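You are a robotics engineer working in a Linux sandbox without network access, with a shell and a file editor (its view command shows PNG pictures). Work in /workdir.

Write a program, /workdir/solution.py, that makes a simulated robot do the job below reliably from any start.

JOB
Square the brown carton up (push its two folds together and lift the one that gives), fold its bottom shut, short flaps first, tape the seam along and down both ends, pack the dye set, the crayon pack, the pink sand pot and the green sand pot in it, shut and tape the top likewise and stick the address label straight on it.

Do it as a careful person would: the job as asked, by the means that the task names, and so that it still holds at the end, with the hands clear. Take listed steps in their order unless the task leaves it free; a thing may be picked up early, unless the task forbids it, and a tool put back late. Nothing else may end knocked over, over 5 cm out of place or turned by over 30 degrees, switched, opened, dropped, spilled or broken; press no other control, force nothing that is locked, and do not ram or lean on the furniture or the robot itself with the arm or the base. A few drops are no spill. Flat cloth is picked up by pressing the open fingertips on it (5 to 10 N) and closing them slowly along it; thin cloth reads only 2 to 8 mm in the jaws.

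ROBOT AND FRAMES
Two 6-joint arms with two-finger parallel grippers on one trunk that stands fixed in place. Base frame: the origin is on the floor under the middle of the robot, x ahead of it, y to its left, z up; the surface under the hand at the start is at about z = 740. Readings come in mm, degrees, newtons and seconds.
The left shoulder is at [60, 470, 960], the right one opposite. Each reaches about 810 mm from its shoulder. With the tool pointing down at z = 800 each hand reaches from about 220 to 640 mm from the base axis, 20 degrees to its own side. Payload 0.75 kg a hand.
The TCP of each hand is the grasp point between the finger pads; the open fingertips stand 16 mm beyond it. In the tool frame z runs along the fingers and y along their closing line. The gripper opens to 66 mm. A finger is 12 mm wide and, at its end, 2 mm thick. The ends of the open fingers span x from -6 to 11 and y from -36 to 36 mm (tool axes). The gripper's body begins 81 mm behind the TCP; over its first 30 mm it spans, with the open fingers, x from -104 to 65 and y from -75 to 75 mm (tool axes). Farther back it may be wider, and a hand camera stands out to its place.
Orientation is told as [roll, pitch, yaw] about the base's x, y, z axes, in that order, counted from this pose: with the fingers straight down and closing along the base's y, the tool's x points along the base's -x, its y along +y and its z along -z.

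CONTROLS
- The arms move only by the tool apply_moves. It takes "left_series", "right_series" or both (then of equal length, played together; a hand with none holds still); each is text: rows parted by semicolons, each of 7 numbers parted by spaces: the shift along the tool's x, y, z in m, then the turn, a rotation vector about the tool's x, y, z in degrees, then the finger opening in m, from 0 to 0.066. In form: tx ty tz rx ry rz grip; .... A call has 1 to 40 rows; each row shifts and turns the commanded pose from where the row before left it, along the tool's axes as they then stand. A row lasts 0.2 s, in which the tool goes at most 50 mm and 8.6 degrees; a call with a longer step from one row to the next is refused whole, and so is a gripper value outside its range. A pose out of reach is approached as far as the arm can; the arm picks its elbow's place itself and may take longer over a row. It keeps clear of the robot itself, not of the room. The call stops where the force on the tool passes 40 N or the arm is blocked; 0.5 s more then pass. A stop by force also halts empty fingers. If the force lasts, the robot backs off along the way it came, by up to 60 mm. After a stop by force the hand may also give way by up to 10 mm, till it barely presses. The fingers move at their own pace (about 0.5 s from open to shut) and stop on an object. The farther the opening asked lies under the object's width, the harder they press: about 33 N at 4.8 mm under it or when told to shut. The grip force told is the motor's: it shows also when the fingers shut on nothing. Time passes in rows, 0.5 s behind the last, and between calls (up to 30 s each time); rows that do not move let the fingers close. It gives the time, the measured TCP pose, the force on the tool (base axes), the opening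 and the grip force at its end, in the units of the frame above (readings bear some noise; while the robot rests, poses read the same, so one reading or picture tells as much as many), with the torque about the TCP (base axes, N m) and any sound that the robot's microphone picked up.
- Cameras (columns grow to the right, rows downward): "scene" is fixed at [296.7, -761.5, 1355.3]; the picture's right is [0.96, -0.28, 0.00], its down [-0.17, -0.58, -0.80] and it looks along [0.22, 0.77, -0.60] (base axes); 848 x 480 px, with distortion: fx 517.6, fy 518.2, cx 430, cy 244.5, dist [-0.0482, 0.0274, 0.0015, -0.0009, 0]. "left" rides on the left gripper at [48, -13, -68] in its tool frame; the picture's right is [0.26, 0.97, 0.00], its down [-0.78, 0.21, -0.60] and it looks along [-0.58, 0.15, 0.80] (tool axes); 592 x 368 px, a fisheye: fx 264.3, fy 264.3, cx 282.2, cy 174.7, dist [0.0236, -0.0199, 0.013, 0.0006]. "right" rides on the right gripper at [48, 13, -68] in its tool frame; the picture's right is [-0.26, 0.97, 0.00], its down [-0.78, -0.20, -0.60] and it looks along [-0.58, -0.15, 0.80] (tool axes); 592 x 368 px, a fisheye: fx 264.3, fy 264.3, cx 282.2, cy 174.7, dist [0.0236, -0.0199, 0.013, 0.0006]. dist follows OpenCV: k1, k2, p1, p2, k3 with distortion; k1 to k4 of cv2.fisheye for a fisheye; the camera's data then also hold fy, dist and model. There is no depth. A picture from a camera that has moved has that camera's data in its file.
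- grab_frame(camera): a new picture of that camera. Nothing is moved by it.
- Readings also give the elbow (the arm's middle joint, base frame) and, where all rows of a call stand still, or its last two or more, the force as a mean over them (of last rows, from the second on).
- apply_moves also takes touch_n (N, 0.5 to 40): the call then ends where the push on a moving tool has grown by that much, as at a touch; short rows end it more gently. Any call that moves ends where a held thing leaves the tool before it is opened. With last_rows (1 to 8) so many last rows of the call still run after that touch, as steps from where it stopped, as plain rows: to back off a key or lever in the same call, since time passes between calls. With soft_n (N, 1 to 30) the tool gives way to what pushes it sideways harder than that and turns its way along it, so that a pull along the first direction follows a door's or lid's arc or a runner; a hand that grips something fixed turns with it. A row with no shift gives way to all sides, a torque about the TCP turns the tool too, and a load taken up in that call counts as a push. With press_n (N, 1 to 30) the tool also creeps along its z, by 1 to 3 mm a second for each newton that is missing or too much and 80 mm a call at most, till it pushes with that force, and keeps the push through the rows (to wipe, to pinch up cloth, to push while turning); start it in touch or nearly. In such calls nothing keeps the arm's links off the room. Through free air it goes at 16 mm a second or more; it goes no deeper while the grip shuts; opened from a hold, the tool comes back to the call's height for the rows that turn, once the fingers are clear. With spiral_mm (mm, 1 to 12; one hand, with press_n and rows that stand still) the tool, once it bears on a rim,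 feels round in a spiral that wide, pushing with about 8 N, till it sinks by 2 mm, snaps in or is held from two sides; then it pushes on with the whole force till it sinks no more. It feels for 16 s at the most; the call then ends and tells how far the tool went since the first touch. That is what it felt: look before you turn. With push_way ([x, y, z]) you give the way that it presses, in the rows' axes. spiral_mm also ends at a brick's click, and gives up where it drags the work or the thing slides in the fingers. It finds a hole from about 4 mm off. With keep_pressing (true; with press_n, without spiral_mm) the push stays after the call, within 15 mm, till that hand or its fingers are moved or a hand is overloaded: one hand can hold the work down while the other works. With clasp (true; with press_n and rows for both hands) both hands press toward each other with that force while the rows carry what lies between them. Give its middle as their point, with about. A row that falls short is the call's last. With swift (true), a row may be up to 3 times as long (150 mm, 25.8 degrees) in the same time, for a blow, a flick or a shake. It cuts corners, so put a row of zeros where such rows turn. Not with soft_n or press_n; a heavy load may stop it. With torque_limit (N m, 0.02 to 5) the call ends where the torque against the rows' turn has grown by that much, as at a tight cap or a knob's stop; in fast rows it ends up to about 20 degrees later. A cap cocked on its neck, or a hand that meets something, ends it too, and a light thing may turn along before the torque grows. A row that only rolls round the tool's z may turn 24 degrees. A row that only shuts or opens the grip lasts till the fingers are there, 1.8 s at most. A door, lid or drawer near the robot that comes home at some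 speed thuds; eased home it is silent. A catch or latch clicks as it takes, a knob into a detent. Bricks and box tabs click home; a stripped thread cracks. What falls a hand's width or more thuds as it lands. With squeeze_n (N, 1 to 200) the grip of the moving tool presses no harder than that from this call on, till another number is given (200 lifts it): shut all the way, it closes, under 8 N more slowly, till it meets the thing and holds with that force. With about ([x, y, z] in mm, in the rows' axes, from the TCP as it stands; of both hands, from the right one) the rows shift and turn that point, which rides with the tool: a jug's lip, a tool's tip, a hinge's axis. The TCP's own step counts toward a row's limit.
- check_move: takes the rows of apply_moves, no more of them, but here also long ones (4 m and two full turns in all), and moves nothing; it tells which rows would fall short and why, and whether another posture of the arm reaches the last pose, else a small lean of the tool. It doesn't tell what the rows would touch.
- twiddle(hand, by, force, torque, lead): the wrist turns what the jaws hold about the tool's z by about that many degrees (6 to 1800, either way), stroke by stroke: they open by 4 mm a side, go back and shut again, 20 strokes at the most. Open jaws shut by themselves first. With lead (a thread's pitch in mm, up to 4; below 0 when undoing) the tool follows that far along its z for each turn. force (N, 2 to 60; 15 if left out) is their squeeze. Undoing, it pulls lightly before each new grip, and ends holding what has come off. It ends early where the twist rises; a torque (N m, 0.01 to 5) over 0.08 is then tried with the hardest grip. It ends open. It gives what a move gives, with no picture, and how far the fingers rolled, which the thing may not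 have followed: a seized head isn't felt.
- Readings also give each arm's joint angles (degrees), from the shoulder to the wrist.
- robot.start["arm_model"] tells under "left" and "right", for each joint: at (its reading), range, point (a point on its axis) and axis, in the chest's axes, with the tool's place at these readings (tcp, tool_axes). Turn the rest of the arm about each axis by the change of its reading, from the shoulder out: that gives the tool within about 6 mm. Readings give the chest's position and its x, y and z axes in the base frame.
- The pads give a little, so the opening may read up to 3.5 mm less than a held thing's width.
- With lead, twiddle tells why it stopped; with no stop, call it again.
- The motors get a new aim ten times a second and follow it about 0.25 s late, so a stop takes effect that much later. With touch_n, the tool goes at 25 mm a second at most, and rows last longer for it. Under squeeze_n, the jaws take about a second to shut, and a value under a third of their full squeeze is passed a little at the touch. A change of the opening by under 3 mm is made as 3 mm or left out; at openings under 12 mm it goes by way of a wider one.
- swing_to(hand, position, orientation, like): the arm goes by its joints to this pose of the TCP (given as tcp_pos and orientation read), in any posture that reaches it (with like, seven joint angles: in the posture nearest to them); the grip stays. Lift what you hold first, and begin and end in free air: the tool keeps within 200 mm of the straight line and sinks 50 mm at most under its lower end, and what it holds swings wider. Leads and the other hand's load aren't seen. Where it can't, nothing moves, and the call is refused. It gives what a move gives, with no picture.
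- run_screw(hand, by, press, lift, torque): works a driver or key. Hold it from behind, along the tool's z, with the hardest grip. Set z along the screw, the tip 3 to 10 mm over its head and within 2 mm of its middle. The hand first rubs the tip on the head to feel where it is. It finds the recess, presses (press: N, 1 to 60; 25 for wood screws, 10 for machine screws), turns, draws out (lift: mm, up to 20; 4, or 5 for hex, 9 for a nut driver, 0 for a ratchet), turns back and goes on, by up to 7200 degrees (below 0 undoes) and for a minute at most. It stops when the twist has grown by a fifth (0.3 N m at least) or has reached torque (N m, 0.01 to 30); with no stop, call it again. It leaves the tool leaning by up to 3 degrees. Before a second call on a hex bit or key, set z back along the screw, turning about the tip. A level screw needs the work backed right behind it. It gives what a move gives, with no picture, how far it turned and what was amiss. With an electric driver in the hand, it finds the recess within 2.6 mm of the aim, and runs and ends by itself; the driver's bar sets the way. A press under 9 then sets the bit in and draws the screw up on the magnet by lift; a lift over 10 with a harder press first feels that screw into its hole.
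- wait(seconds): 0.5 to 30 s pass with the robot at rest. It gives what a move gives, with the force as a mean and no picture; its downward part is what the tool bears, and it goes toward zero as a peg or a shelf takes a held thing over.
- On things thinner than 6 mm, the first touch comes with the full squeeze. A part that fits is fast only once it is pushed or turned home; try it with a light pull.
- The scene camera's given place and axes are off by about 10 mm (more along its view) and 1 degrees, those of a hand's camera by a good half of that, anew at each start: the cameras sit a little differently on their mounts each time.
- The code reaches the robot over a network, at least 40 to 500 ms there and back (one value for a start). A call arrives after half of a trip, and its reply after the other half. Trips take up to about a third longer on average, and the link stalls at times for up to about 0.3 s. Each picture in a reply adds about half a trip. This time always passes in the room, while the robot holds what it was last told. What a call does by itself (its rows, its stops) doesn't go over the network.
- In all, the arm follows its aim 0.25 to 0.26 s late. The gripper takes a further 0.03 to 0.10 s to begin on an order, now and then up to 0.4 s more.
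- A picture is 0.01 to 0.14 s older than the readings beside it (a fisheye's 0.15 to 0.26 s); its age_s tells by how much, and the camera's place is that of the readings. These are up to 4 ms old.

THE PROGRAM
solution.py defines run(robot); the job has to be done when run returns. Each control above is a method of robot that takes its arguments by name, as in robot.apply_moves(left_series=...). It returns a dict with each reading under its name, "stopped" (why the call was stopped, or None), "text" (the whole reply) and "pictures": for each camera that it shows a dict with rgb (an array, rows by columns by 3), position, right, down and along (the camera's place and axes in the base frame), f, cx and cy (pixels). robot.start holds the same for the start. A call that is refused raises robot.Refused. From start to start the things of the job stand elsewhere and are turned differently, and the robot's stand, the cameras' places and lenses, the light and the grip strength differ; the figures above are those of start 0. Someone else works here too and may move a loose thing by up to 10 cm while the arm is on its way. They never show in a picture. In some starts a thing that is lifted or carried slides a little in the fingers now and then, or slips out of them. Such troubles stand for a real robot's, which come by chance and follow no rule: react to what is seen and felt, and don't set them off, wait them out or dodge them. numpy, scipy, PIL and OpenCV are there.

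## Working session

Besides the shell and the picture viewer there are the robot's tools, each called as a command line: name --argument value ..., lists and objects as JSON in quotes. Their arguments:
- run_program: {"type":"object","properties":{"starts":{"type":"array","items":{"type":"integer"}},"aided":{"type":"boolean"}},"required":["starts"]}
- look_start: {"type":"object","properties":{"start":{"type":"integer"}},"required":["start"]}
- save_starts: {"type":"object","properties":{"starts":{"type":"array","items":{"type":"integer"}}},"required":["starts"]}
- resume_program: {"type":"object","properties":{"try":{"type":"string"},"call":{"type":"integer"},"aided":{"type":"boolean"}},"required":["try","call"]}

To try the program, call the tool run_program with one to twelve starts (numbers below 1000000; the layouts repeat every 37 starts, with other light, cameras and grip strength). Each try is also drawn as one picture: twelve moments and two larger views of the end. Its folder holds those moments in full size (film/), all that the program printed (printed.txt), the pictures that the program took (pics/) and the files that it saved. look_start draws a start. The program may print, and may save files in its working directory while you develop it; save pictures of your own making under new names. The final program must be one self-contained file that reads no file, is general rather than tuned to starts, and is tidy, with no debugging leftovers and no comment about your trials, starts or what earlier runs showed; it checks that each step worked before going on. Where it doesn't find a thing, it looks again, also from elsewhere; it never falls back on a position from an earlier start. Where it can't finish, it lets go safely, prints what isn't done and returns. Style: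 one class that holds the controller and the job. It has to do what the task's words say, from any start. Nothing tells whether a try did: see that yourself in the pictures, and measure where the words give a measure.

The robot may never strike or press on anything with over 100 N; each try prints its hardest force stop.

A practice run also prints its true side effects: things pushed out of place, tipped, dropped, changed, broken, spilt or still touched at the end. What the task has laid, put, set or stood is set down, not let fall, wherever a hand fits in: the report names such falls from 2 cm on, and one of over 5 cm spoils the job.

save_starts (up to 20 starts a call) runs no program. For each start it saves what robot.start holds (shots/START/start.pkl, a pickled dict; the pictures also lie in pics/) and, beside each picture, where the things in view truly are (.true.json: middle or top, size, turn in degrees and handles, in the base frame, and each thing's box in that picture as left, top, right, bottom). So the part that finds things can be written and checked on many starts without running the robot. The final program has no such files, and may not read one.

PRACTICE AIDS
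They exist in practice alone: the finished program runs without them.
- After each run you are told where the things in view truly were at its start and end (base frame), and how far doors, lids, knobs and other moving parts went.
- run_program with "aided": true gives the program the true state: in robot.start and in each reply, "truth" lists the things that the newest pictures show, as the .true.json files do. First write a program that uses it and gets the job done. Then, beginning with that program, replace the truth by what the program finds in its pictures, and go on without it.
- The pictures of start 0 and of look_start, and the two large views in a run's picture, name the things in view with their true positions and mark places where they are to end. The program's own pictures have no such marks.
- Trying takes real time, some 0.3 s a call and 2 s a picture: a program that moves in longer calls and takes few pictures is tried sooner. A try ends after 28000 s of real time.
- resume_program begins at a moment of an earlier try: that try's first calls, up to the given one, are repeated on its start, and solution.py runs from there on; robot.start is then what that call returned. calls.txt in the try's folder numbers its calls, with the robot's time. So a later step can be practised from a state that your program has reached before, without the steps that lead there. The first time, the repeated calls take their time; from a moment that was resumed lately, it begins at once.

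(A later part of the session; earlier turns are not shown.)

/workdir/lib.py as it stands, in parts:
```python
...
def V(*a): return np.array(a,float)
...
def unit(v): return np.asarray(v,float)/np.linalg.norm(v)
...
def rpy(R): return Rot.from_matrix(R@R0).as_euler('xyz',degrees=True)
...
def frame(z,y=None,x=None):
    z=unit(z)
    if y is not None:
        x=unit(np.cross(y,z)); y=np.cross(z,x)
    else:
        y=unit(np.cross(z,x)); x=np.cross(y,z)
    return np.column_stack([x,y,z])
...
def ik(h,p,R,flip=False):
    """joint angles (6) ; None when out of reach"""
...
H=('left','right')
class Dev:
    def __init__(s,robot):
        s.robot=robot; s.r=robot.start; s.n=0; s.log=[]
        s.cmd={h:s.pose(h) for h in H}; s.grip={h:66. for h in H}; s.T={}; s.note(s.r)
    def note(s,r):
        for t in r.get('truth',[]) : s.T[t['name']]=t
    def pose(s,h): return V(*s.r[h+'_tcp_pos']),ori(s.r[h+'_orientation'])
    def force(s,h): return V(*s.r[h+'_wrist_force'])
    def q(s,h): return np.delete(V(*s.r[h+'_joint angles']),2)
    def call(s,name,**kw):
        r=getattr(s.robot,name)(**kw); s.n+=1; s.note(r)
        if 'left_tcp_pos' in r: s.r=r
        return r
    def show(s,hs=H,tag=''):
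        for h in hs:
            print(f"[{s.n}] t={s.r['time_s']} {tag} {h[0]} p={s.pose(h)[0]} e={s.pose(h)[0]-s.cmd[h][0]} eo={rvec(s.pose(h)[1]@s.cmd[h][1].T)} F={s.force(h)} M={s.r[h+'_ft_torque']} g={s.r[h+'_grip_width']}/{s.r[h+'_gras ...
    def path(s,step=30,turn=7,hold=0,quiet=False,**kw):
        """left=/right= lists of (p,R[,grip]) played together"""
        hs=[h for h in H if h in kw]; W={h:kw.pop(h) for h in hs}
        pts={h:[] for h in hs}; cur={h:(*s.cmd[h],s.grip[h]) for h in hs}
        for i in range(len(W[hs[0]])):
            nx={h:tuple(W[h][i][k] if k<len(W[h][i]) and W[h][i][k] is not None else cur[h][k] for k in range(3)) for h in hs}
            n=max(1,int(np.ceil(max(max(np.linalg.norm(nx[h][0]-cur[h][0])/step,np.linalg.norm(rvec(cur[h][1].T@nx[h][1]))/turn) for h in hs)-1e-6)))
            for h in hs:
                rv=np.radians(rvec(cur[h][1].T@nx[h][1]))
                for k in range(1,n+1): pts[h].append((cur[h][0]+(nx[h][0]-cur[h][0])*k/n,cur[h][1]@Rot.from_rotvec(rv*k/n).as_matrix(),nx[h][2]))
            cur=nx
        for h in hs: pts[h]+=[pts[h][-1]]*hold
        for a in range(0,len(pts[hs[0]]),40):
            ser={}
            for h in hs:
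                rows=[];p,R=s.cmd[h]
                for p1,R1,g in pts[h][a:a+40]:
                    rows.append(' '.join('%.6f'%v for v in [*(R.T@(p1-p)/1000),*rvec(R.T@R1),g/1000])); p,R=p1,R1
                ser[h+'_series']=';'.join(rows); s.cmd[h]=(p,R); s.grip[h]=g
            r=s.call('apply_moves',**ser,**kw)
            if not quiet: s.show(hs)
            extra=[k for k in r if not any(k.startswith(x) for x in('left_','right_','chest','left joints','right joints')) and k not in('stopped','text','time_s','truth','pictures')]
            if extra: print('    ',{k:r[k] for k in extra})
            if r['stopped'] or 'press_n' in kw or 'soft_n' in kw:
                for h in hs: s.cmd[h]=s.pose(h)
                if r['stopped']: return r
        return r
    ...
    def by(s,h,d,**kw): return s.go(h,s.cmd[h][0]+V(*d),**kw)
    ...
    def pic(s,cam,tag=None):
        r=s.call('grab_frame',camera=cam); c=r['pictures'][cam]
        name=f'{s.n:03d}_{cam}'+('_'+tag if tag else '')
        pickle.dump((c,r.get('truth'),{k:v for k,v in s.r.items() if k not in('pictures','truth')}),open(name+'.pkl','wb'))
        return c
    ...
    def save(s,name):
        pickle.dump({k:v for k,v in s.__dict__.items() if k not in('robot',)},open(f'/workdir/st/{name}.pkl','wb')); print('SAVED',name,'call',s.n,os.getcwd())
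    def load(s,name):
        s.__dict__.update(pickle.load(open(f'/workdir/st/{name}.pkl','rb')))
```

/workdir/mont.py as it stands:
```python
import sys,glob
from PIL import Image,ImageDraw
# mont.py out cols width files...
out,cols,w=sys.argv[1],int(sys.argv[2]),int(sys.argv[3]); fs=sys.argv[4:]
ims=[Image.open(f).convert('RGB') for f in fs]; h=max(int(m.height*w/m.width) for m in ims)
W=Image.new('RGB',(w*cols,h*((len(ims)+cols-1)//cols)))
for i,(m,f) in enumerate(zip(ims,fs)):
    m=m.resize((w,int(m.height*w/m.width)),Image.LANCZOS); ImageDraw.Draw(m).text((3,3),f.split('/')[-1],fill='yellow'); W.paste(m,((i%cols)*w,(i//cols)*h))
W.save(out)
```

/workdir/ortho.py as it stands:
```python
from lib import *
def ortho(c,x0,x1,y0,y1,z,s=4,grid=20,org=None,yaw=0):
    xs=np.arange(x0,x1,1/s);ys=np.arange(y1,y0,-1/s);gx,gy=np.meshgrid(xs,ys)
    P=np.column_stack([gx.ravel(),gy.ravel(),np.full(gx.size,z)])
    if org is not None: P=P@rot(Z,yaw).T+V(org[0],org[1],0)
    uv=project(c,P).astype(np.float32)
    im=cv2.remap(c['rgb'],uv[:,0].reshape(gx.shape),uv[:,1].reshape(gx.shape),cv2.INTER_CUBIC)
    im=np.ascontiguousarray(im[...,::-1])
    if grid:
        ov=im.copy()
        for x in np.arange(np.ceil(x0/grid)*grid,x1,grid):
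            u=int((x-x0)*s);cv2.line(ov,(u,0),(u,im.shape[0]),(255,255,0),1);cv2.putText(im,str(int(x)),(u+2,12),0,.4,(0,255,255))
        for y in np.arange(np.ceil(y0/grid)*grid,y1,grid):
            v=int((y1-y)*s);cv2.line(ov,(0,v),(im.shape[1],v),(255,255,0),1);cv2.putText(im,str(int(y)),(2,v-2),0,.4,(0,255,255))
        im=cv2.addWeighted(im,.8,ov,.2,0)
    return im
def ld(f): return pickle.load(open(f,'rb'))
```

run_program --starts '[0]' --aided true

```text
start 0: the program ran to its end; ended at 26 s after 22 calls; force stops 0; side effects: none; picture: runs/005_start0/film.png
truly, at the start (base frame, mm): brown carton middle [464.0, -141.0, 742.0], turned -104.0 degrees; dye set middle [428.0, 112.0, 756.0], turned 67.0 degrees; brown carton inside top [423.0, -131.0, 818.0], turned -104.0 degrees; crayon pack middle [457.0, 285.0, 751.0], turned -161.0 degrees; sand pot middle [350.0, 237.0, 759.0], turned 131.0 degrees; sand pot middle [535.0, 89.0, 759.0], turned -62.0 degrees; address label middle [578.0, 244.0, 815.0], turned -103.0 degrees; label feeder middle [603.0, 237.0, 777.0], turned -103.0 degrees; brown carton left bottom flap middle [392.0, -87.0, 748.0], turned to 0.0 degrees (shut 90.0, open 0.0); brown carton front bottom flap middle [380.0, -121.0, 742.0], turned to 0.0 degrees (shut 90.0, open 0.0); brown carton back bottom flap middle [344.0, -266.0, 751.0], turned to 0.0 degrees (shut 90.0, open 0.0); brown carton left wall middle [472.0, -107.0, 748.0], turned to 2.0 degrees (shut 90.0, open 0.0); brown carton right bottom flap middle [340.0, -301.0, 744.0], turned to -0.0 degrees (shut 90.0, open 0.0); brown carton back wall middle [428.0, -287.0, 751.0], turned to 178.0 degrees (shut 90.0, open 0.0); brown carton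 right wall middle [420.0, -321.0, 744.0], turned to 2.0 degrees (shut 90.0, open 0.0); brown carton left top flap middle [552.0, -127.0, 748.0], turned to 0.0 degrees (shut 90.0, open 0.0)
truly, at the end (base frame, mm): brown carton middle [464.0, -141.0, 742.0], turned -104.0 degrees; dye set middle [428.0, 112.0, 756.0], turned 67.0 degrees; brown carton inside top [423.0, -131.0, 818.0], turned -104.0 degrees; crayon pack middle [457.0, 285.0, 751.0], turned -161.0 degrees; sand pot middle [350.0, 237.0, 759.0], turned 131.0 degrees; sand pot middle [535.0, 89.0, 759.0], turned -62.0 degrees; address label middle [578.0, 244.0, 815.0], turned -103.0 degrees; brown carton right wall middle [420.0, -321.0, 744.0], turned to 2.0 degrees (shut 90.0, open 0.0); brown carton right bottom flap middle [340.0, -301.0, 744.0], turned to -0.0 degrees (shut 90.0, open 0.0); brown carton back wall middle [428.0, -287.0, 751.0], turned to 178.0 degrees (shut 90.0, open 0.0); brown carton back bottom flap middle [344.0, -266.0, 751.0], turned to 0.0 degrees (shut 90.0, open 0.0); brown carton right top flap middle [500.0, -340.0, 744.0], turned to -0.0 degrees (shut 90.0, open 0.0); brown carton left wall middle [472.0, -107.0, 748.0], turned to 2.0 degrees (shut 90.0, open 0.0); brown carton back top flap middle [512.0, -307.0, 751.0], turned to 0.0 degrees (shut 90.0, open 0.0); brown carton left bottom flap middle [392.0, -87.0, 748.0], turned to 0.0 degrees (shut 90.0, open 0.0); red tape gun middle [494.0, -546.0, 769.0], turned 10.0 degrees
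truly, parts that move: brown carton left bottom flap turns from 90 (shut) to 0 (open) degrees: 0 at the start, 0 to 0 on the way, 0 at the end; brown carton front bottom flap turns from 90 (shut) to 0 (open) degrees: 0 at the start, 0 to 0 on the way, 0 at the end; brown carton back bottom flap turns from 90 (shut) to 0 (open) degrees: 0 at the start, 0 to 0 on the way, 0 at the end; brown carton left wall turns from 90 (shut) to 0 (open) degrees: 2 at the start, 2 to 2 on the way, 2 at the end; brown carton right bottom flap turns from 90 (shut) to 0 (open) degrees: -0 at the start, -0 to -0 on the way, -0 at the end; brown carton back wall turns from 90 (shut) to 0 (open) degrees: 178 at the start, 178 to 178 on the way, 178 at the end; brown carton right wall turns from 90 (shut) to 0 (open) degrees: 2 at the start, 2 to 2 on the way, 2 at the end; brown carton left top flap turns from 90 (shut) to 0 (open) degrees: 0 at the start, 0 to 0 on the way, 0 at the end
.5] M=[0.1, 0.12, 0.18] g=65.9/0.1  
[11] t=12.3  l p=[482.9  15.8 845.9] e=[-15.1  20.5  99.9] eo=[3.4 2.3 9.6] F=[ 6.3 -5.4 -2.2] M=[0.07, 0.0, 0.05] g=65.9/0.1  
[11] t=12.3  r p=[ 388.5 -407.1  865.9] e=[ -4.1  20.4 122.7] eo=[-0.7  1.8 -4.2] F=[-0.2 -0.6  3.3] M=[0.07, 0.1, 0.15] g=65.9/0.1  
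[12] t=13.2  l p=[484.2  14.1 846.5] e=[-13.8  18.8 107.5] eo=[3.  1.8 9.6] F=[ 7.8 -7.1  0.5] M=[0.19, 0.08, -0.03] g=65.9/0.0  
[12] t=13.2  r p=[ 388.1 -407.3  858.4] e=[ -4.5  20.2 122.2] eo=[-0.8  1.8 -4.1] F=[ 1.  -0.1  2.1] M=[0.09, 0.11, 0.1] g=65.9/0.0  
[16] t=15.7  l p=[486.3  11.7 906.3] e=[-11.7  16.4 117.3] eo=[1.8 1.  9.5] F=[-8.   5.3  0.8] M=[-0.08, -0.06, 0.04] g=65.9/0.1  
[16] t=15.7  r p=[ 387.9 -407.1  898.6] e=[ -4.7  20.4 112.4] eo=[-0.6  3.  -4.8] F=[-0.2  0.4 -4.7] M=[-0.09, -0.12, -0.16] g=65.9/0.0  
[17] t=17.1  l p=[485.8  12.4 904.3] e=[-12.2  17.1 175.3] eo=[2.2 1.4 9.5] F=[-6.4  5.3 -0.6] M=[-0.16, -0.1, 0.02] g=65.9/0.0 stopped in row 3 (left hand): the force on the tool changed by as much as was asked; the commanded pose now lies on the row's line, as far along as the tool got 
     {'stopped in row 3 (left hand)': "the force on the tool changed by as much as was asked; the commanded pose now lies on the row's line, as far along as the tool got"}
time_s: 17.1
left_tcp_pos: [485.8, 12.4, 904.3]
left_orientation: [-1.8, -18.1, -93.9]
left_wrist_force: [-6.4, 5.3, -0.6]
left_ft_torque: [-0.16, -0.1, 0.02]
left_grip_width: 65.9
left_grasp_force: 0
[18] t=18.4  l p=[486.3  11.9 905.9] e=[ 0.5 -0.5  1.6] eo=[-0.1 -0.2 -0. ] F=[-6.2  5.9 -0.2] M=[-0.17, -0.1, 0.01] g=65.9/0.1  
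[19] t=19.4  l p=[484.6  13.8 903.8] e=[ -1.2   1.4 -30.5] eo=[0.7 0.7 0.1] F=[ 1.3 -1.1 -0.3] M=[0.14, 0.12, -0.04] g=65.9/0.0  
     {'left hand out of reach, approached as far as the arm can': 'row 1 (row 1: the arm is stretched; short by 21.0 mm and 0.0 degrees)'}
[20] t=23.2  r p=[ 386.3 -407.4  841.8] e=[ -6.3  20.1 115.6] eo=[-0.5  2.3 -4.4] F=[ 1.1 -0.4  2.1] M=[0.1, 0.08, 0.12] g=65.9/0.0  
time_s: 23.2
left_tcp_pos: [484.6, 13.8, 898.5]
left_orientation: [-2.9, -17.2, -93.3]
left_wrist_force: [0.8, -1.8, -2.8]
left_ft_torque: [0.17, 0.13, -0.05]
left_grip_width: 65.9
left_grasp_force: 0
[21] t=24.5  r p=[ 386.2 -407.4  841.6] e=[ -6.4  20.1 115.4] eo=[-0.5  2.4 -4.3] F=[ 0.7 -0.6  1.4] M=[0.06, 0.1, 0.17] g=65.9/0.1  
[22] t=25.4  r p=[ 383.9 -407.2  863.8] e=[ -8.7  20.3 107.6] eo=[-0.4  3.7 -4.9] F=[-0.3  0.2 -3.4] M=[-0.08, -0.1, -0.08] g=65.9/0.3
```

```bash
cd /workdir; cat > last.sh <<'E'
ls -d /workdir/runs/* | sort -V | tail -${1:-1} | head -1
E
d=$(sh last.sh); cat $d/printed.txt | head -30; python3 mont.py v/a.png 3 640 $(ls $d/pics/*.png | tail -6)
```

```text
None [ -15.3   31.1  128.2   66.2   44.7 -149.9]
[1] t=3.7  l p=[485.3  12.6 910.2] e=[-12.7  17.3 115.2] eo=[2.5 1.3 9.8] F=[-3.4  3.2  1.5] M=[-0.07, -0.17, 0.04] g=65.9/0.1  
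[1] t=3.7  r p=[ 387.1 -406.3  911.4] e=[ -5.5  21.2 119.2] eo=[-1.1  2.2 -4.4] F=[-4.4  1.1  0.7] M=[-0.15, -0.09, -0.05] g=65.9/0.1  
     {'left hand out of reach, approached as far as the arm can': 'row 15 (row 15: the arm is stretched; short by 8.0 mm and 3.0 degrees)'}
[5] t=6.0  l p=[485.2  12.7 892.3] e=[-12.8  17.4 104.3] eo=[3.  2.  9.7] F=[ 7.1 -6.5 -2.8] M=[0.12, 0.09, 0.01] g=65.9/0.1  
[5] t=6.0  r p=[ 389.6 -405.6  906.8] e=[ -3.   21.9 121.6] eo=[-0.8  1.9 -4.2] F=[-0.7 -0.4  2.5] M=[0.06, 0.14, 0.17] g=65.9/0.1  
[6] t=7.0  l p=[484.4  12.9 880. ] e=[-13.6  17.6  99. ] eo=[3.4 2.4 9.5] F=[10.4 -9.9 -0.5] M=[0.12, 0.11, -0.05] g=65.9/0.1  
[6] t=7.0  r p=[ 388.5 -406.1  900.1] e=[ -4.1  21.4 121.9] eo=[-0.8  1.8 -4.1] F=[0.5 0.1 2.9] M=[0.06, 0.09, 0.11] g=65.9/0.1  
[7] t=8.0  l p=[483.5  14.1 874. ] e=[-14.5  18.8 100. ] eo=[3.3 2.3 9.6] F=[ 12.  -11.9  -0.6] M=[0.16, 0.07, -0.05] g=65.9/0.0  
[7] t=8.0  r p=[ 388.2 -405.9  892.7] e=[ -4.4  21.6 121.5] eo=[-0.8  1.8 -4.1] F=[0.3 0.4 2.9] M=[0.09, 0.13, 0.14] g=65.9/0.0  
[8] t=9.0  l p=[483.9  14.  867.4] e=[-14.1  18.7 100.4] eo=[3.4 2.3 9.6] F=[ 13.1 -11.7  -1.2] M=[0.15, 0.09, -0.02] g=65.9/0.1  
[8] t=9.0  r p=[ 388.2 -406.7  886.1] e=[ -4.4  20.8 121.9] eo=[-0.8  1.8 -4.1] F=[1.4 0.  2.4] M=[0.07, 0.14, 0.18] g=65.9/0.0  
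[9] t=10.1  l p=[484.   14.  860.6] e=[-14.   18.7 100.6] eo=[3.4 2.3 9.6] F=[ 12.5 -11.   -0.7] M=[0.21, 0.13, -0.03] g=65.9/0.0  
[9] t=10.1  r p=[ 388.7 -406.7  879.5] e=[ -3.9  20.8 122.3] eo=[-0.8  1.9 -4.1] F=[ 0.4 -0.1  3.5] M=[0.09, 0.09, 0.12] g=65.9/0.0  
[10] t=11.1  l p=[483.   14.8 853. ] e=[-15.   19.5 100. ] eo=[3.4 2.3 9.6] F=[ 12.7 -10.8  -1. ] M=[0.18, 0.09, -0.06] g=65.9/0.0  
[10] t=11.1  r p=[ 388.5 -407.5  872.5] e=[ -4.1  20.  122.3] eo=[-0.8  1.8 -4.1] F=[ 1.1 -0.5  2.5] M=[0.1, 0.12, 0.18] g=65.9/0.1  
[11] t=12.3  l p=[482.9  15.8 845.9] e=[-15.1  20.5  99.9] eo=[3.4 2.3 9.6] F=[ 6.3 -5.4 -2.2] M=[0.07, 0.0, 0.05] g=65.9/0.1  
[11] t=12.3  r p=[ 388.5 -407.1  865.9] e=[ -4.1  20.4 122.7] eo=[-0.7  1.8 -4.2] F=[-0.2 -0.6  3.3] M=[0.07, 0.1, 0.15] g=65.9/0.1  
[12] t=13.2  l p=[484.2  14.1 846.5] e=[-13.8  18.8 107.5] eo=[3.  1.8 9.6] F=[ 7.8 -7.1  0.5] M=[0.19, 0.08, -0.03] g=65.9/0.0  
[12] t=13.2  r p=[ 388.1 -407.3  858.4] e=[ -4.5  20.2 122.2] eo=[-0.8  1.8 -4.1] F=[ 1.  -0.1  2.1] M=[0.09, 0.11, 0.1] g=65.9/0.0  
[16] t=15.7  l p=[486.3  11.7 906.3] e=[-11.7  16.4 117.3] eo=[1.8 1.  9.5] F=[-8.   5.3  0.8] M=[-0.08, -0.06, 0.04] g=65.9/0.1  
[16] t=15.7  r p=[ 387.9 -407.1  898.6] e=[ -4.7  20.4 112.4] eo=[-0.6  3.  -4.8] F=[-0.2  0.4 -4.7] M=[-0.09, -0.12, -0.16] g=65.9/0.0  
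[17] t=17.1  l p=[485.8  12.4 904.3] e=[-12.2  17.1 175.3] eo=[2.2 1.4 9.5] F=[-6.4  5.3 -0.6] M=[-0.16, -0.1, 0.02] g=65.9/0.0 stopped in row 3 (left hand): the force on the tool changed by as much as was asked; the commanded pose now lies on the row's line, as far along as the tool got 
     {'stopped in row 3 (left hand)': "the force on the tool changed by as much as was asked; the commanded pose now lies on the row's line, as far along as the tool got"}
time_s: 17.1
left_tcp_pos: [485.8, 12.4, 904.3]
left_orientation: [-1.8, -18.1, -93.9]
left_wrist_force: [-6.4, 5.3, -0.6]
left_ft_torque: [-0.16, -0.1, 0.02]
left_grip_width: 65.9
```

View /workdir/v/a.png

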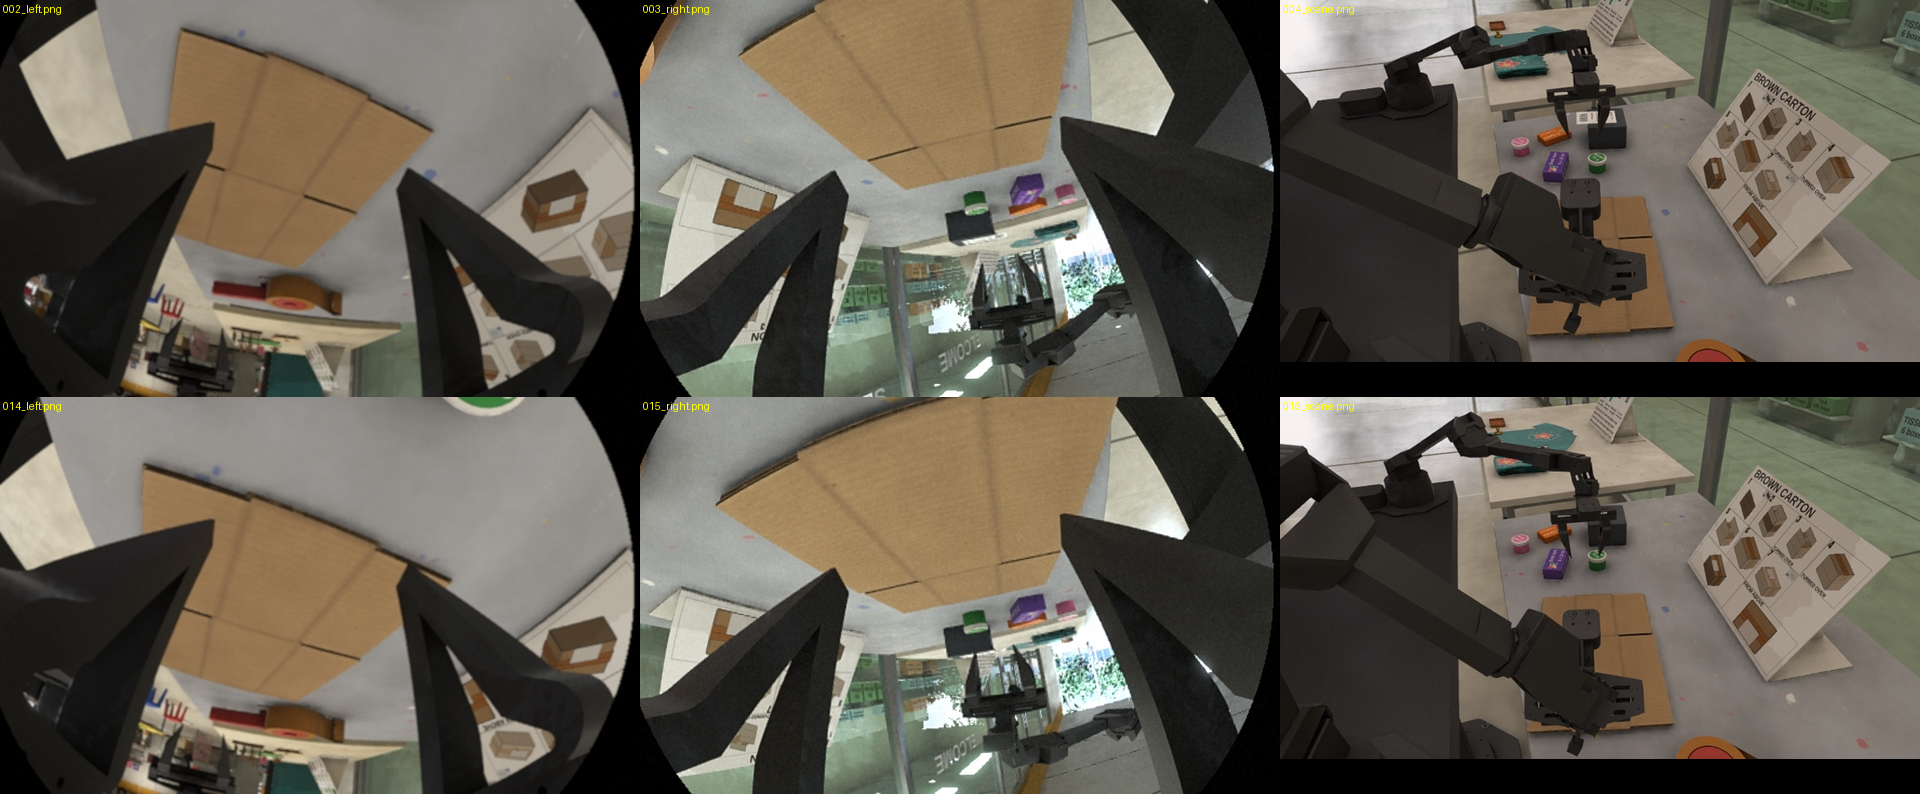

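```bash
cd /workdir; python3 - <<'E'
from ortho import *
ims=[]
for i in range(37):
    d=pickle.load(open(f'shots/{i}/start.pkl','rb'));c=d['pictures']['scene']
    im=ortho(c,100,900,-850,450,740,0.3,grid=0)
    im=np.clip(im*1.3,0,255).astype(np.uint8)
    for x in range(200,900,100): cv2.line(im,(int((x-100)*.3),0),(int((x-100)*.3),390),(255,255,0) if x!=200 else (0,0,255),1)
    for y in (0,-500): cv2.line(im,(0,int((450-y)*.3)),(240,int((450-y)*.3)),(255,255,0),1)
    cv2.putText(im,str(i),(3,20),0,.7,(0,255,255),2);ims.append(im[:390,:240])
ims+=[ims[0]*0]*3
cv2.imwrite('v/a.png',np.vstack([np.hstack(ims[k*8:k*8+8]) for k in range(5)]))
E
```

```text
(no output)
```

View /workdir/v/a.png

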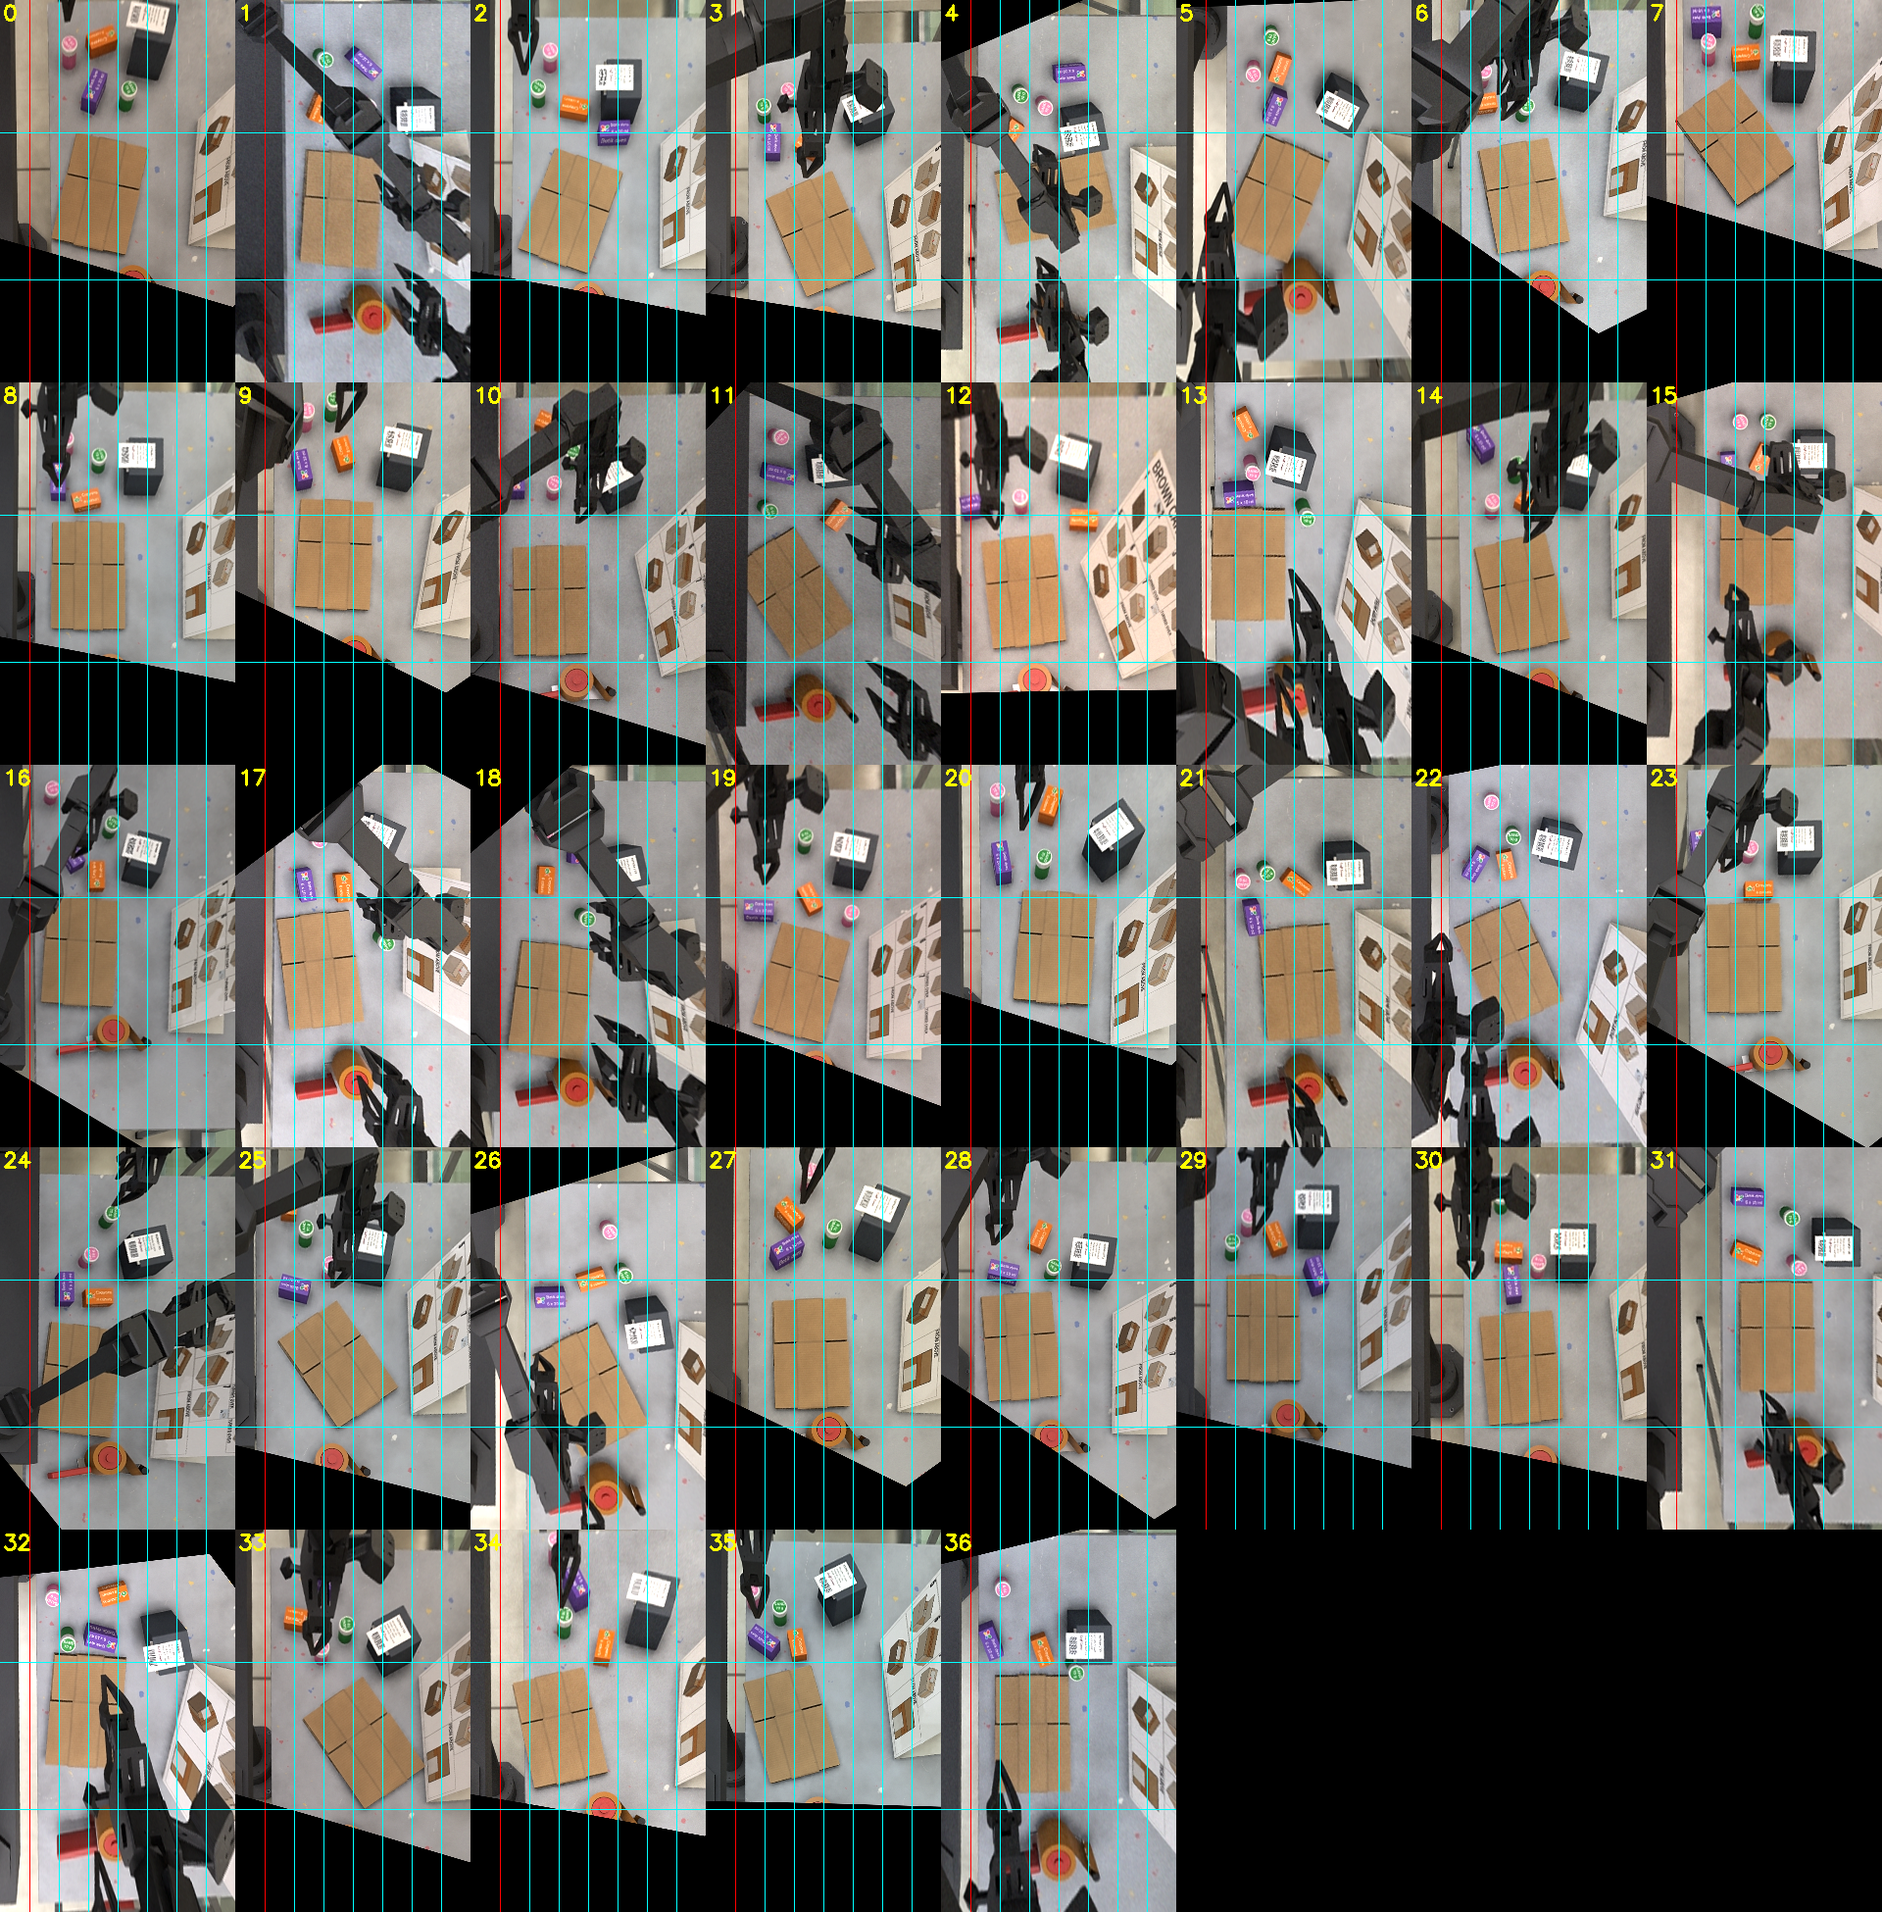

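```bash
cd /workdir
python3 - <<'E'
s=open('/workdir/lib.py').read()
s=s.replace("""        for a in range(0,len(pts[hs[0]]),40):
            ser={}""","""        for h in hs:
            for p1,R1,g in pts[h]:
                q=ik(h,p1,R1)
                if q is None or q[1]>70 or q[2]>178 or q[4]>126: raise RuntimeError(f'unreachable {h} {p1} {rpy(R1)} {q}')
        for a in range(0,len(pts[hs[0]]),40):
            ser={}""")
s=s.replace("""            if extra: print('    ',{k:r[k] for k in extra})
            if r['stopped'] or""","""            if extra: print('    ',str({k:r[k] for k in extra})[:250])
            if any('out of reach' in k for k in extra): r['stopped']=r['stopped'] or 'short'
            if r['stopped'] or""")
s=s.replace("s.r['stopped'] or '', s.r.get","(s.r['stopped'] or '')[:60], s.r.get")
s=s.replace("class Dev:\n    def __init__(s,robot):\n","def tool(tip,R): return tip-16*R[:,2]\ndef tilt(d,deg): return -Z*np.cos(np.radians(deg))+unit(d)*np.sin(np.radians(deg))\nclass Dev:\n    def __init__(s,robot):\n        import sys; sys.stdout=open('log.txt','w',buffering=1)\n")
open('/workdir/lib.py','w').write(s)
E
cat > solution.py <<'E'
import sys; sys.path.insert(0,'/workdir')
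from lib import *
def run(robot):
    s=Dev(robot)
    t=s.T['brown carton'];C=V(*t['centre']);C[2]=740;yw=np.radians(t['yaw']);a=V(np.cos(yw),np.sin(yw),0);b=np.cross(Z,a)
    RL=frame(tilt(a,20),x=-a)
    RR=frame(tilt(-a,30),x=a)
    pl=C-135*a;pr=C+285*a
    print(ik('left',tool(pl,RL),RL),ik('right',tool(pr,RR),RR))
    s.path(left=[(tool(pl+Z*150,RL),RL),(tool(pl+Z*40,RL),RL)],right=[(tool(pr+Z*150,RR),RR),(tool(pr+Z*40,RR),RR)],hold=2)
    s.pic('left');s.pic('right');s.pic('scene')
    for k in range(8):
        s.path(left=[(s.cmd['left'][0]-7*Z,)],right=[(s.cmd['right'][0]-7*Z,)])
    s.pic('left');s.pic('right');s.pic('scene')
    s.save('t1')
    s.path(left=[(s.cmd['left'][0]+50*Z,)],right=[(s.cmd['right'][0]+50*Z,)])
    for h in H:
        s.by(h,-15*Z)
        r=s.by(h,-60*Z,step=4,touch_n=4)
        s.call('wait',seconds=.5);s.show([h])
        s.by(h,30*Z)
E
```

```text
(no output)
```

run_program --starts '[9]' --aided true

```text
start 9: the program ran to its end; ended at 28 s after 24 calls; force stops 1, the hardest at 41 N; side effects: none; picture: runs/006_start9/film.png
truly, at the start (base frame, mm): brown carton middle [437.0, -64.0, 742.0], turned -93.0 degrees; dye set middle [321.0, 134.0, 756.0], turned 102.0 degrees; brown carton inside top [395.0, -62.0, 818.0], turned -93.0 degrees; crayon pack middle [460.0, 193.0, 751.0], turned 107.0 degrees; sand pot middle [335.0, 304.0, 759.0], turned -78.0 degrees; sand pot middle [422.0, 339.0, 759.0], turned -13.0 degrees; address label middle [611.0, 151.0, 815.0], turned -103.0 degrees; brown carton left bottom flap middle [356.0, -25.0, 748.0], turned to 0.0 degrees (shut 90.0, open 0.0); brown carton front bottom flap middle [351.0, -60.0, 742.0], turned to 0.0 degrees (shut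 90.0, open 0.0); brown carton left wall middle [439.0, -29.0, 748.0], turned to 2.0 degrees (shut 90.0, open 0.0); brown carton back bottom flap middle [343.0, -209.0, 751.0], turned to 0.0 degrees (shut 90.0, open 0.0); brown carton left top flap middle [521.0, -33.0, 748.0], turned to 0.0 degrees (shut 90.0, open 0.0); brown carton back wall middle [429.0, -214.0, 751.0], turned to 178.0 degrees (shut 90.0, open 0.0); brown carton front top flap middle [523.0, -69.0, 742.0], turned to 0.0 degrees (shut 90.0, open 0.0); brown carton right bottom flap middle [345.0, -245.0, 744.0], turned to -0.0 degrees (shut 90.0, open 0.0); brown carton right wall middle [427.0, -249.0, 744.0], turned to 2.0 degrees (shut 90.0, open 0.0)
truly, at the end (base frame, mm): brown carton middle [437.0, -64.0, 742.0], turned -93.0 degrees; dye set middle [321.0, 134.0, 756.0], turned 102.0 degrees; brown carton inside top [395.0, -62.0, 818.0], turned -93.0 degrees; crayon pack middle [460.0, 193.0, 751.0], turned 107.0 degrees; sand pot middle [335.0, 304.0, 759.0], turned -78.0 degrees; sand pot middle [422.0, 339.0, 759.0], turned -13.0 degrees; address label middle [611.0, 151.0, 815.0], turned -103.0 degrees; brown carton left wall middle [439.0, -29.0, 748.0], turned to 2.0 degrees (shut 90.0, open 0.0); brown carton right wall middle [427.0, -249.0, 744.0], turned to 2.0 degrees (shut 90.0, open 0.0); brown carton left bottom flap middle [356.0, -25.0, 748.0], turned to 0.0 degrees (shut 90.0, open 0.0); brown carton left top flap middle [521.0, -33.0, 748.0], turned to 0.0 degrees (shut 90.0, open 0.0); brown carton right bottom flap middle [345.0, -245.0, 744.0], turned to -0.0 degrees (shut 90.0, open 0.0); brown carton right top flap middle [510.0, -253.0, 744.0], turned to -0.0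 degrees (shut 90.0, open 0.0); brown carton back wall middle [429.0, -214.0, 751.0], turned to 178.0 degrees (shut 90.0, open 0.0); red tape gun middle [444.0, -496.0, 769.0], turned 10.0 degrees; brown carton front bottom flap middle [351.0, -60.0, 742.0], turned to 0.0 degrees (shut 90.0, open 0.0)
truly, parts that move: brown carton left bottom flap turns from 90 (shut) to 0 (open) degrees: 0 at the start, 0 to 0 on the way, 0 at the end; brown carton front bottom flap turns from 90 (shut) to 0 (open) degrees: 0 at the start, 0 to 0 on the way, 0 at the end; brown carton left wall turns from 90 (shut) to 0 (open) degrees: 2 at the start, 2 to 2 on the way, 2 at the end; brown carton back bottom flap turns from 90 (shut) to 0 (open) degrees: 0 at the start, 0 to 0 on the way, 0 at the end; brown carton left top flap turns from 90 (shut) to 0 (open) degrees: 0 at the start, 0 to 0 on the way, 0 at the end; brown carton back wall turns from 90 (shut) to 0 (open) degrees: 178 at the start, 178 to 178 on the way, 178 at the end; brown carton front top flap turns from 90 (shut) to 0 (open) degrees: 0 at the start, 0 to 0 on the way, 0 at the end; brown carton right bottom flap turns from 90 (shut) to 0 (open) degrees: -0 at the start, -0 to -0 on the way, -0 at the end
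```

```bash
cd /workdir; d=$(sh last.sh); cat $d/log.txt | sed 's/ g=.*//' ; python3 mont.py v/a.png 3 640 $(ls $d/pics/*.png | tail -3)
```

```text
[ 40.   47.7  77.9  23.   44.4 -68.1] [   2.2   31.   118.8   51.5   39.5 -128.1]
[1] t=4.7  l p=[446.6  73.7 799.7] e=[ 2.2 -2.6  4.7] eo=[ 0.1 -0.1 -0.2] F=[ 0.7 -0.9  2. ] M=[0.15, 0.11, -0.08]
[1] t=4.7  r p=[ 423.8 -354.8  799. ] e=[2.1 1.8 5.1] eo=[ 1.1 -0.3  0. ] F=[ 0.9 -0.8  3.1] M=[0.03, 0.12, 0.1]
[5] t=6.9  l p=[446.3  73.8 793.2] e=[ 1.9 -2.5  5.2] eo=[ 0.1 -0.1 -0.2] F=[ 0.7 -0.8  2.2] M=[0.13, 0.14, -0.05]
[5] t=6.9  r p=[ 423.4 -354.5  791. ] e=[1.7 2.1 4.1] eo=[ 1.  -0.2  0.1] F=[ 0.1 -0.5  1.9] M=[0.09, 0.1, 0.11]
[6] t=7.8  l p=[446.3  73.7 786.9] e=[ 1.9 -2.6  5.9] eo=[ 0.1 -0.2 -0.2] F=[0.9 0.1 2.7] M=[0.12, 0.14, -0.05]
[6] t=7.8  r p=[ 423.5 -354.1  784.3] e=[1.8 2.5 4.4] eo=[ 1.1 -0.4  0.1] F=[ 1.4 -0.8  2.1] M=[0.07, 0.13, 0.15]
[7] t=8.8  l p=[446.2  73.9 778.5] e=[ 1.8 -2.4  4.5] eo=[ 0.1 -0.1 -0.2] F=[-0.3  0.1  3. ] M=[0.15, 0.1, -0.07]
[7] t=8.8  r p=[ 422.8 -353.2  776.9] e=[1.1 3.4 4. ] eo=[ 1.1 -0.3  0. ] F=[-0.2 -0.6  2.5] M=[0.1, 0.12, 0.1]
[8] t=9.8  l p=[446.2  73.6 772.7] e=[ 1.8 -2.7  5.7] eo=[ 0.1 -0.1 -0.2] F=[ 0.5 -0.1  2.4] M=[0.13, 0.15, -0.08]
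[8] t=9.8  r p=[ 422.2 -353.1  769.9] e=[0.5 3.5 4. ] eo=[ 1.1 -0.2  0.1] F=[0.2 0.5 1.7] M=[0.05, 0.09, 0.08]
[9] t=10.8  l p=[446.1  73.9 764.3] e=[ 1.7 -2.4  4.3] eo=[ 0.1 -0.1 -0.2] F=[-0.3  1.   1.8] M=[0.09, 0.1, -0.09]
[9] t=10.8  r p=[ 421.3 -352.5  762.1] e=[-0.4  4.1  3.2] eo=[ 1.  -0.1  0.1] F=[-1.3 -0.6  2.5] M=[0.1, 0.15, 0.15]
[10] t=11.7  l p=[445.9  73.9 762. ] e=[ 1.5 -2.4  9. ] eo=[ 0.   0.1 -0.1] F=[-5.5  6.7 12. ] M=[0.25, 0.46, -0.21]
[10] t=11.7  r p=[ 422.6 -352.9  761.2] e=[0.9 3.7 9.3] eo=[ 1.4 -0.3 -0.1] F=[-10.7  -4.4  23.4] M=[-0.24, 0.36, 0.2]
[11] t=13.0  l p=[445.8  73.8 762. ] e=[ 1.4 -2.5 16. ] eo=[-0.3  0.3 -0.2] F=[-1.3  3.3  8. ] M=[0.14, 0.34, -0.11]
[11] t=13.0  r p=[ 422.7 -353.2  761.4] e=[ 1.   3.4 16.5] eo=[ 2.  -0.4  0. ] F=[-3.6  0.8  5.4] M=[-0.11, -0.27, -0.16]
     {'stops so far': '1, the hardest at 41 N', 'stopped in row 1 (right hand)': 'the force on the tool passed its limit at 41 N (the readings are from after the stop); the commanded pose is now the measured one'}
[12] t=14.1  l p=[446.1  73.4 762.2] e=[ 0.3 -0.4  7.2] eo=[-0.1 -0.3 -0.5] F=[-4.3  4.6  7.6] M=[0.27, 0.48, -0.21]
[12] t=14.1  r p=[ 423.  -353.7  761.4] e=[ 0.3 -0.5  7. ] eo=[ 0.1 -0.1 -0.2] F=[-9.3 -4.4 17.6] M=[-0.28, 0.22, 0.14]
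     {'stops so far': '1, the hardest at 41 N'}
SAVED t1 call 15 /workdir/runs/006_start9
[16] t=16.4  l p=[444.   76.  791.7] e=[ -1.8   2.2 -13.3] eo=[ 0.5  0.5 -0.1] F=[ 1.7 -1.3 -4.2] M=[-0.09, -0.15, 0.05]
[16] t=16.4  r p=[ 422.6 -354.3  797.9] e=[-0.1 -1.1 -6.5] eo=[-0.2  0.7 -0.3] F=[ 3.1  0.3 -3.3] M=[-0.07, -0.12, -0.07]
     {'stops so far': '1, the hardest at 41 N'}
[17] t=17.4  l p=[447.1  73.5 793.1] e=[ 1.3 -0.3  3.1] eo=[-0.1 -0.5  0.1] F=[-1.2  0.3  0.9] M=[0.16, 0.13, -0.05]
     {'stops so far': '1, the hardest at 41 N'}
[18] t=20.2  l p=[447.6  73.6 762.3] e=[ 1.8 -0.2 32.3] eo=[-0.3 -0.4  0.3] F=[-2.7  1.7  0. ] M=[-0.1, -0.1, 0.09]
     {'stops so far': '1, the hardest at 41 N', 'stopped in row 10 (left hand)': "the force on the tool changed by as much as was asked; the commanded pose now lies on the row's line, as far along as the tool got"}
[19] t=21.5  l p=[447.4  73.8 762.3] e=[-0.2  0.2  0. ] eo=[ 0.1 -0.  -0.1] F=[-0.9  0.5 -0.7] M=[-0.11, -0.15, 0.1]
[20] t=22.5  l p=[444.   76.8 780.7] e=[ -3.6   3.2 -11.6] eo=[ 1.1  1.1 -0.3] F=[ 0.6 -1.2 -4.2] M=[-0.09, -0.07, 0.05]
     {'stops so far': '1, the hardest at 41 N'}
[21] t=23.5  r p=[ 422.2 -353.9  786.4] e=[-0.5 -0.7 -3. ] eo=[-0.1  0.7 -0.1] F=[-1.2 -0.6  2.8] M=[0.05, 0.17, 0.13]
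     {'stops so far': '1, the hardest at 41 N'}
[22] t=26.0  r p=[ 422.1 -354.3  761.8] e=[-0.6 -1.1 32.4] eo=[0.  0.3 0.2] F=[-0.9 -0.6  5.2] M=[-0.07, -0.35, -0.11]
     {'stops so far': '1, the hardest at 41 N', 'stopped in row 8 (right hand)': "the force on the tool changed by as much as was asked; the commanded pose now lies on the row's line, as far along as the tool got"}
[23] t=27.2  r p=[ 422.1 -354.2  761.9] e=[0.  0.1 0.1] eo=[-0.1  0.   0. ] F=[-3.3 -1.4  4.1] M=[-0.13, -0.27, -0.08]
[24] t=28.2  r p=[ 422.1 -354.5  787.2] e=[ 0.  -0.2 -4.6] eo=[-0.3  0.7 -0.6] F=[ 3.3 -0.1 -3.7] M=[-0.08, -0.1, -0.08]
     {'stops so far': '1, the hardest at 41 N'}
```

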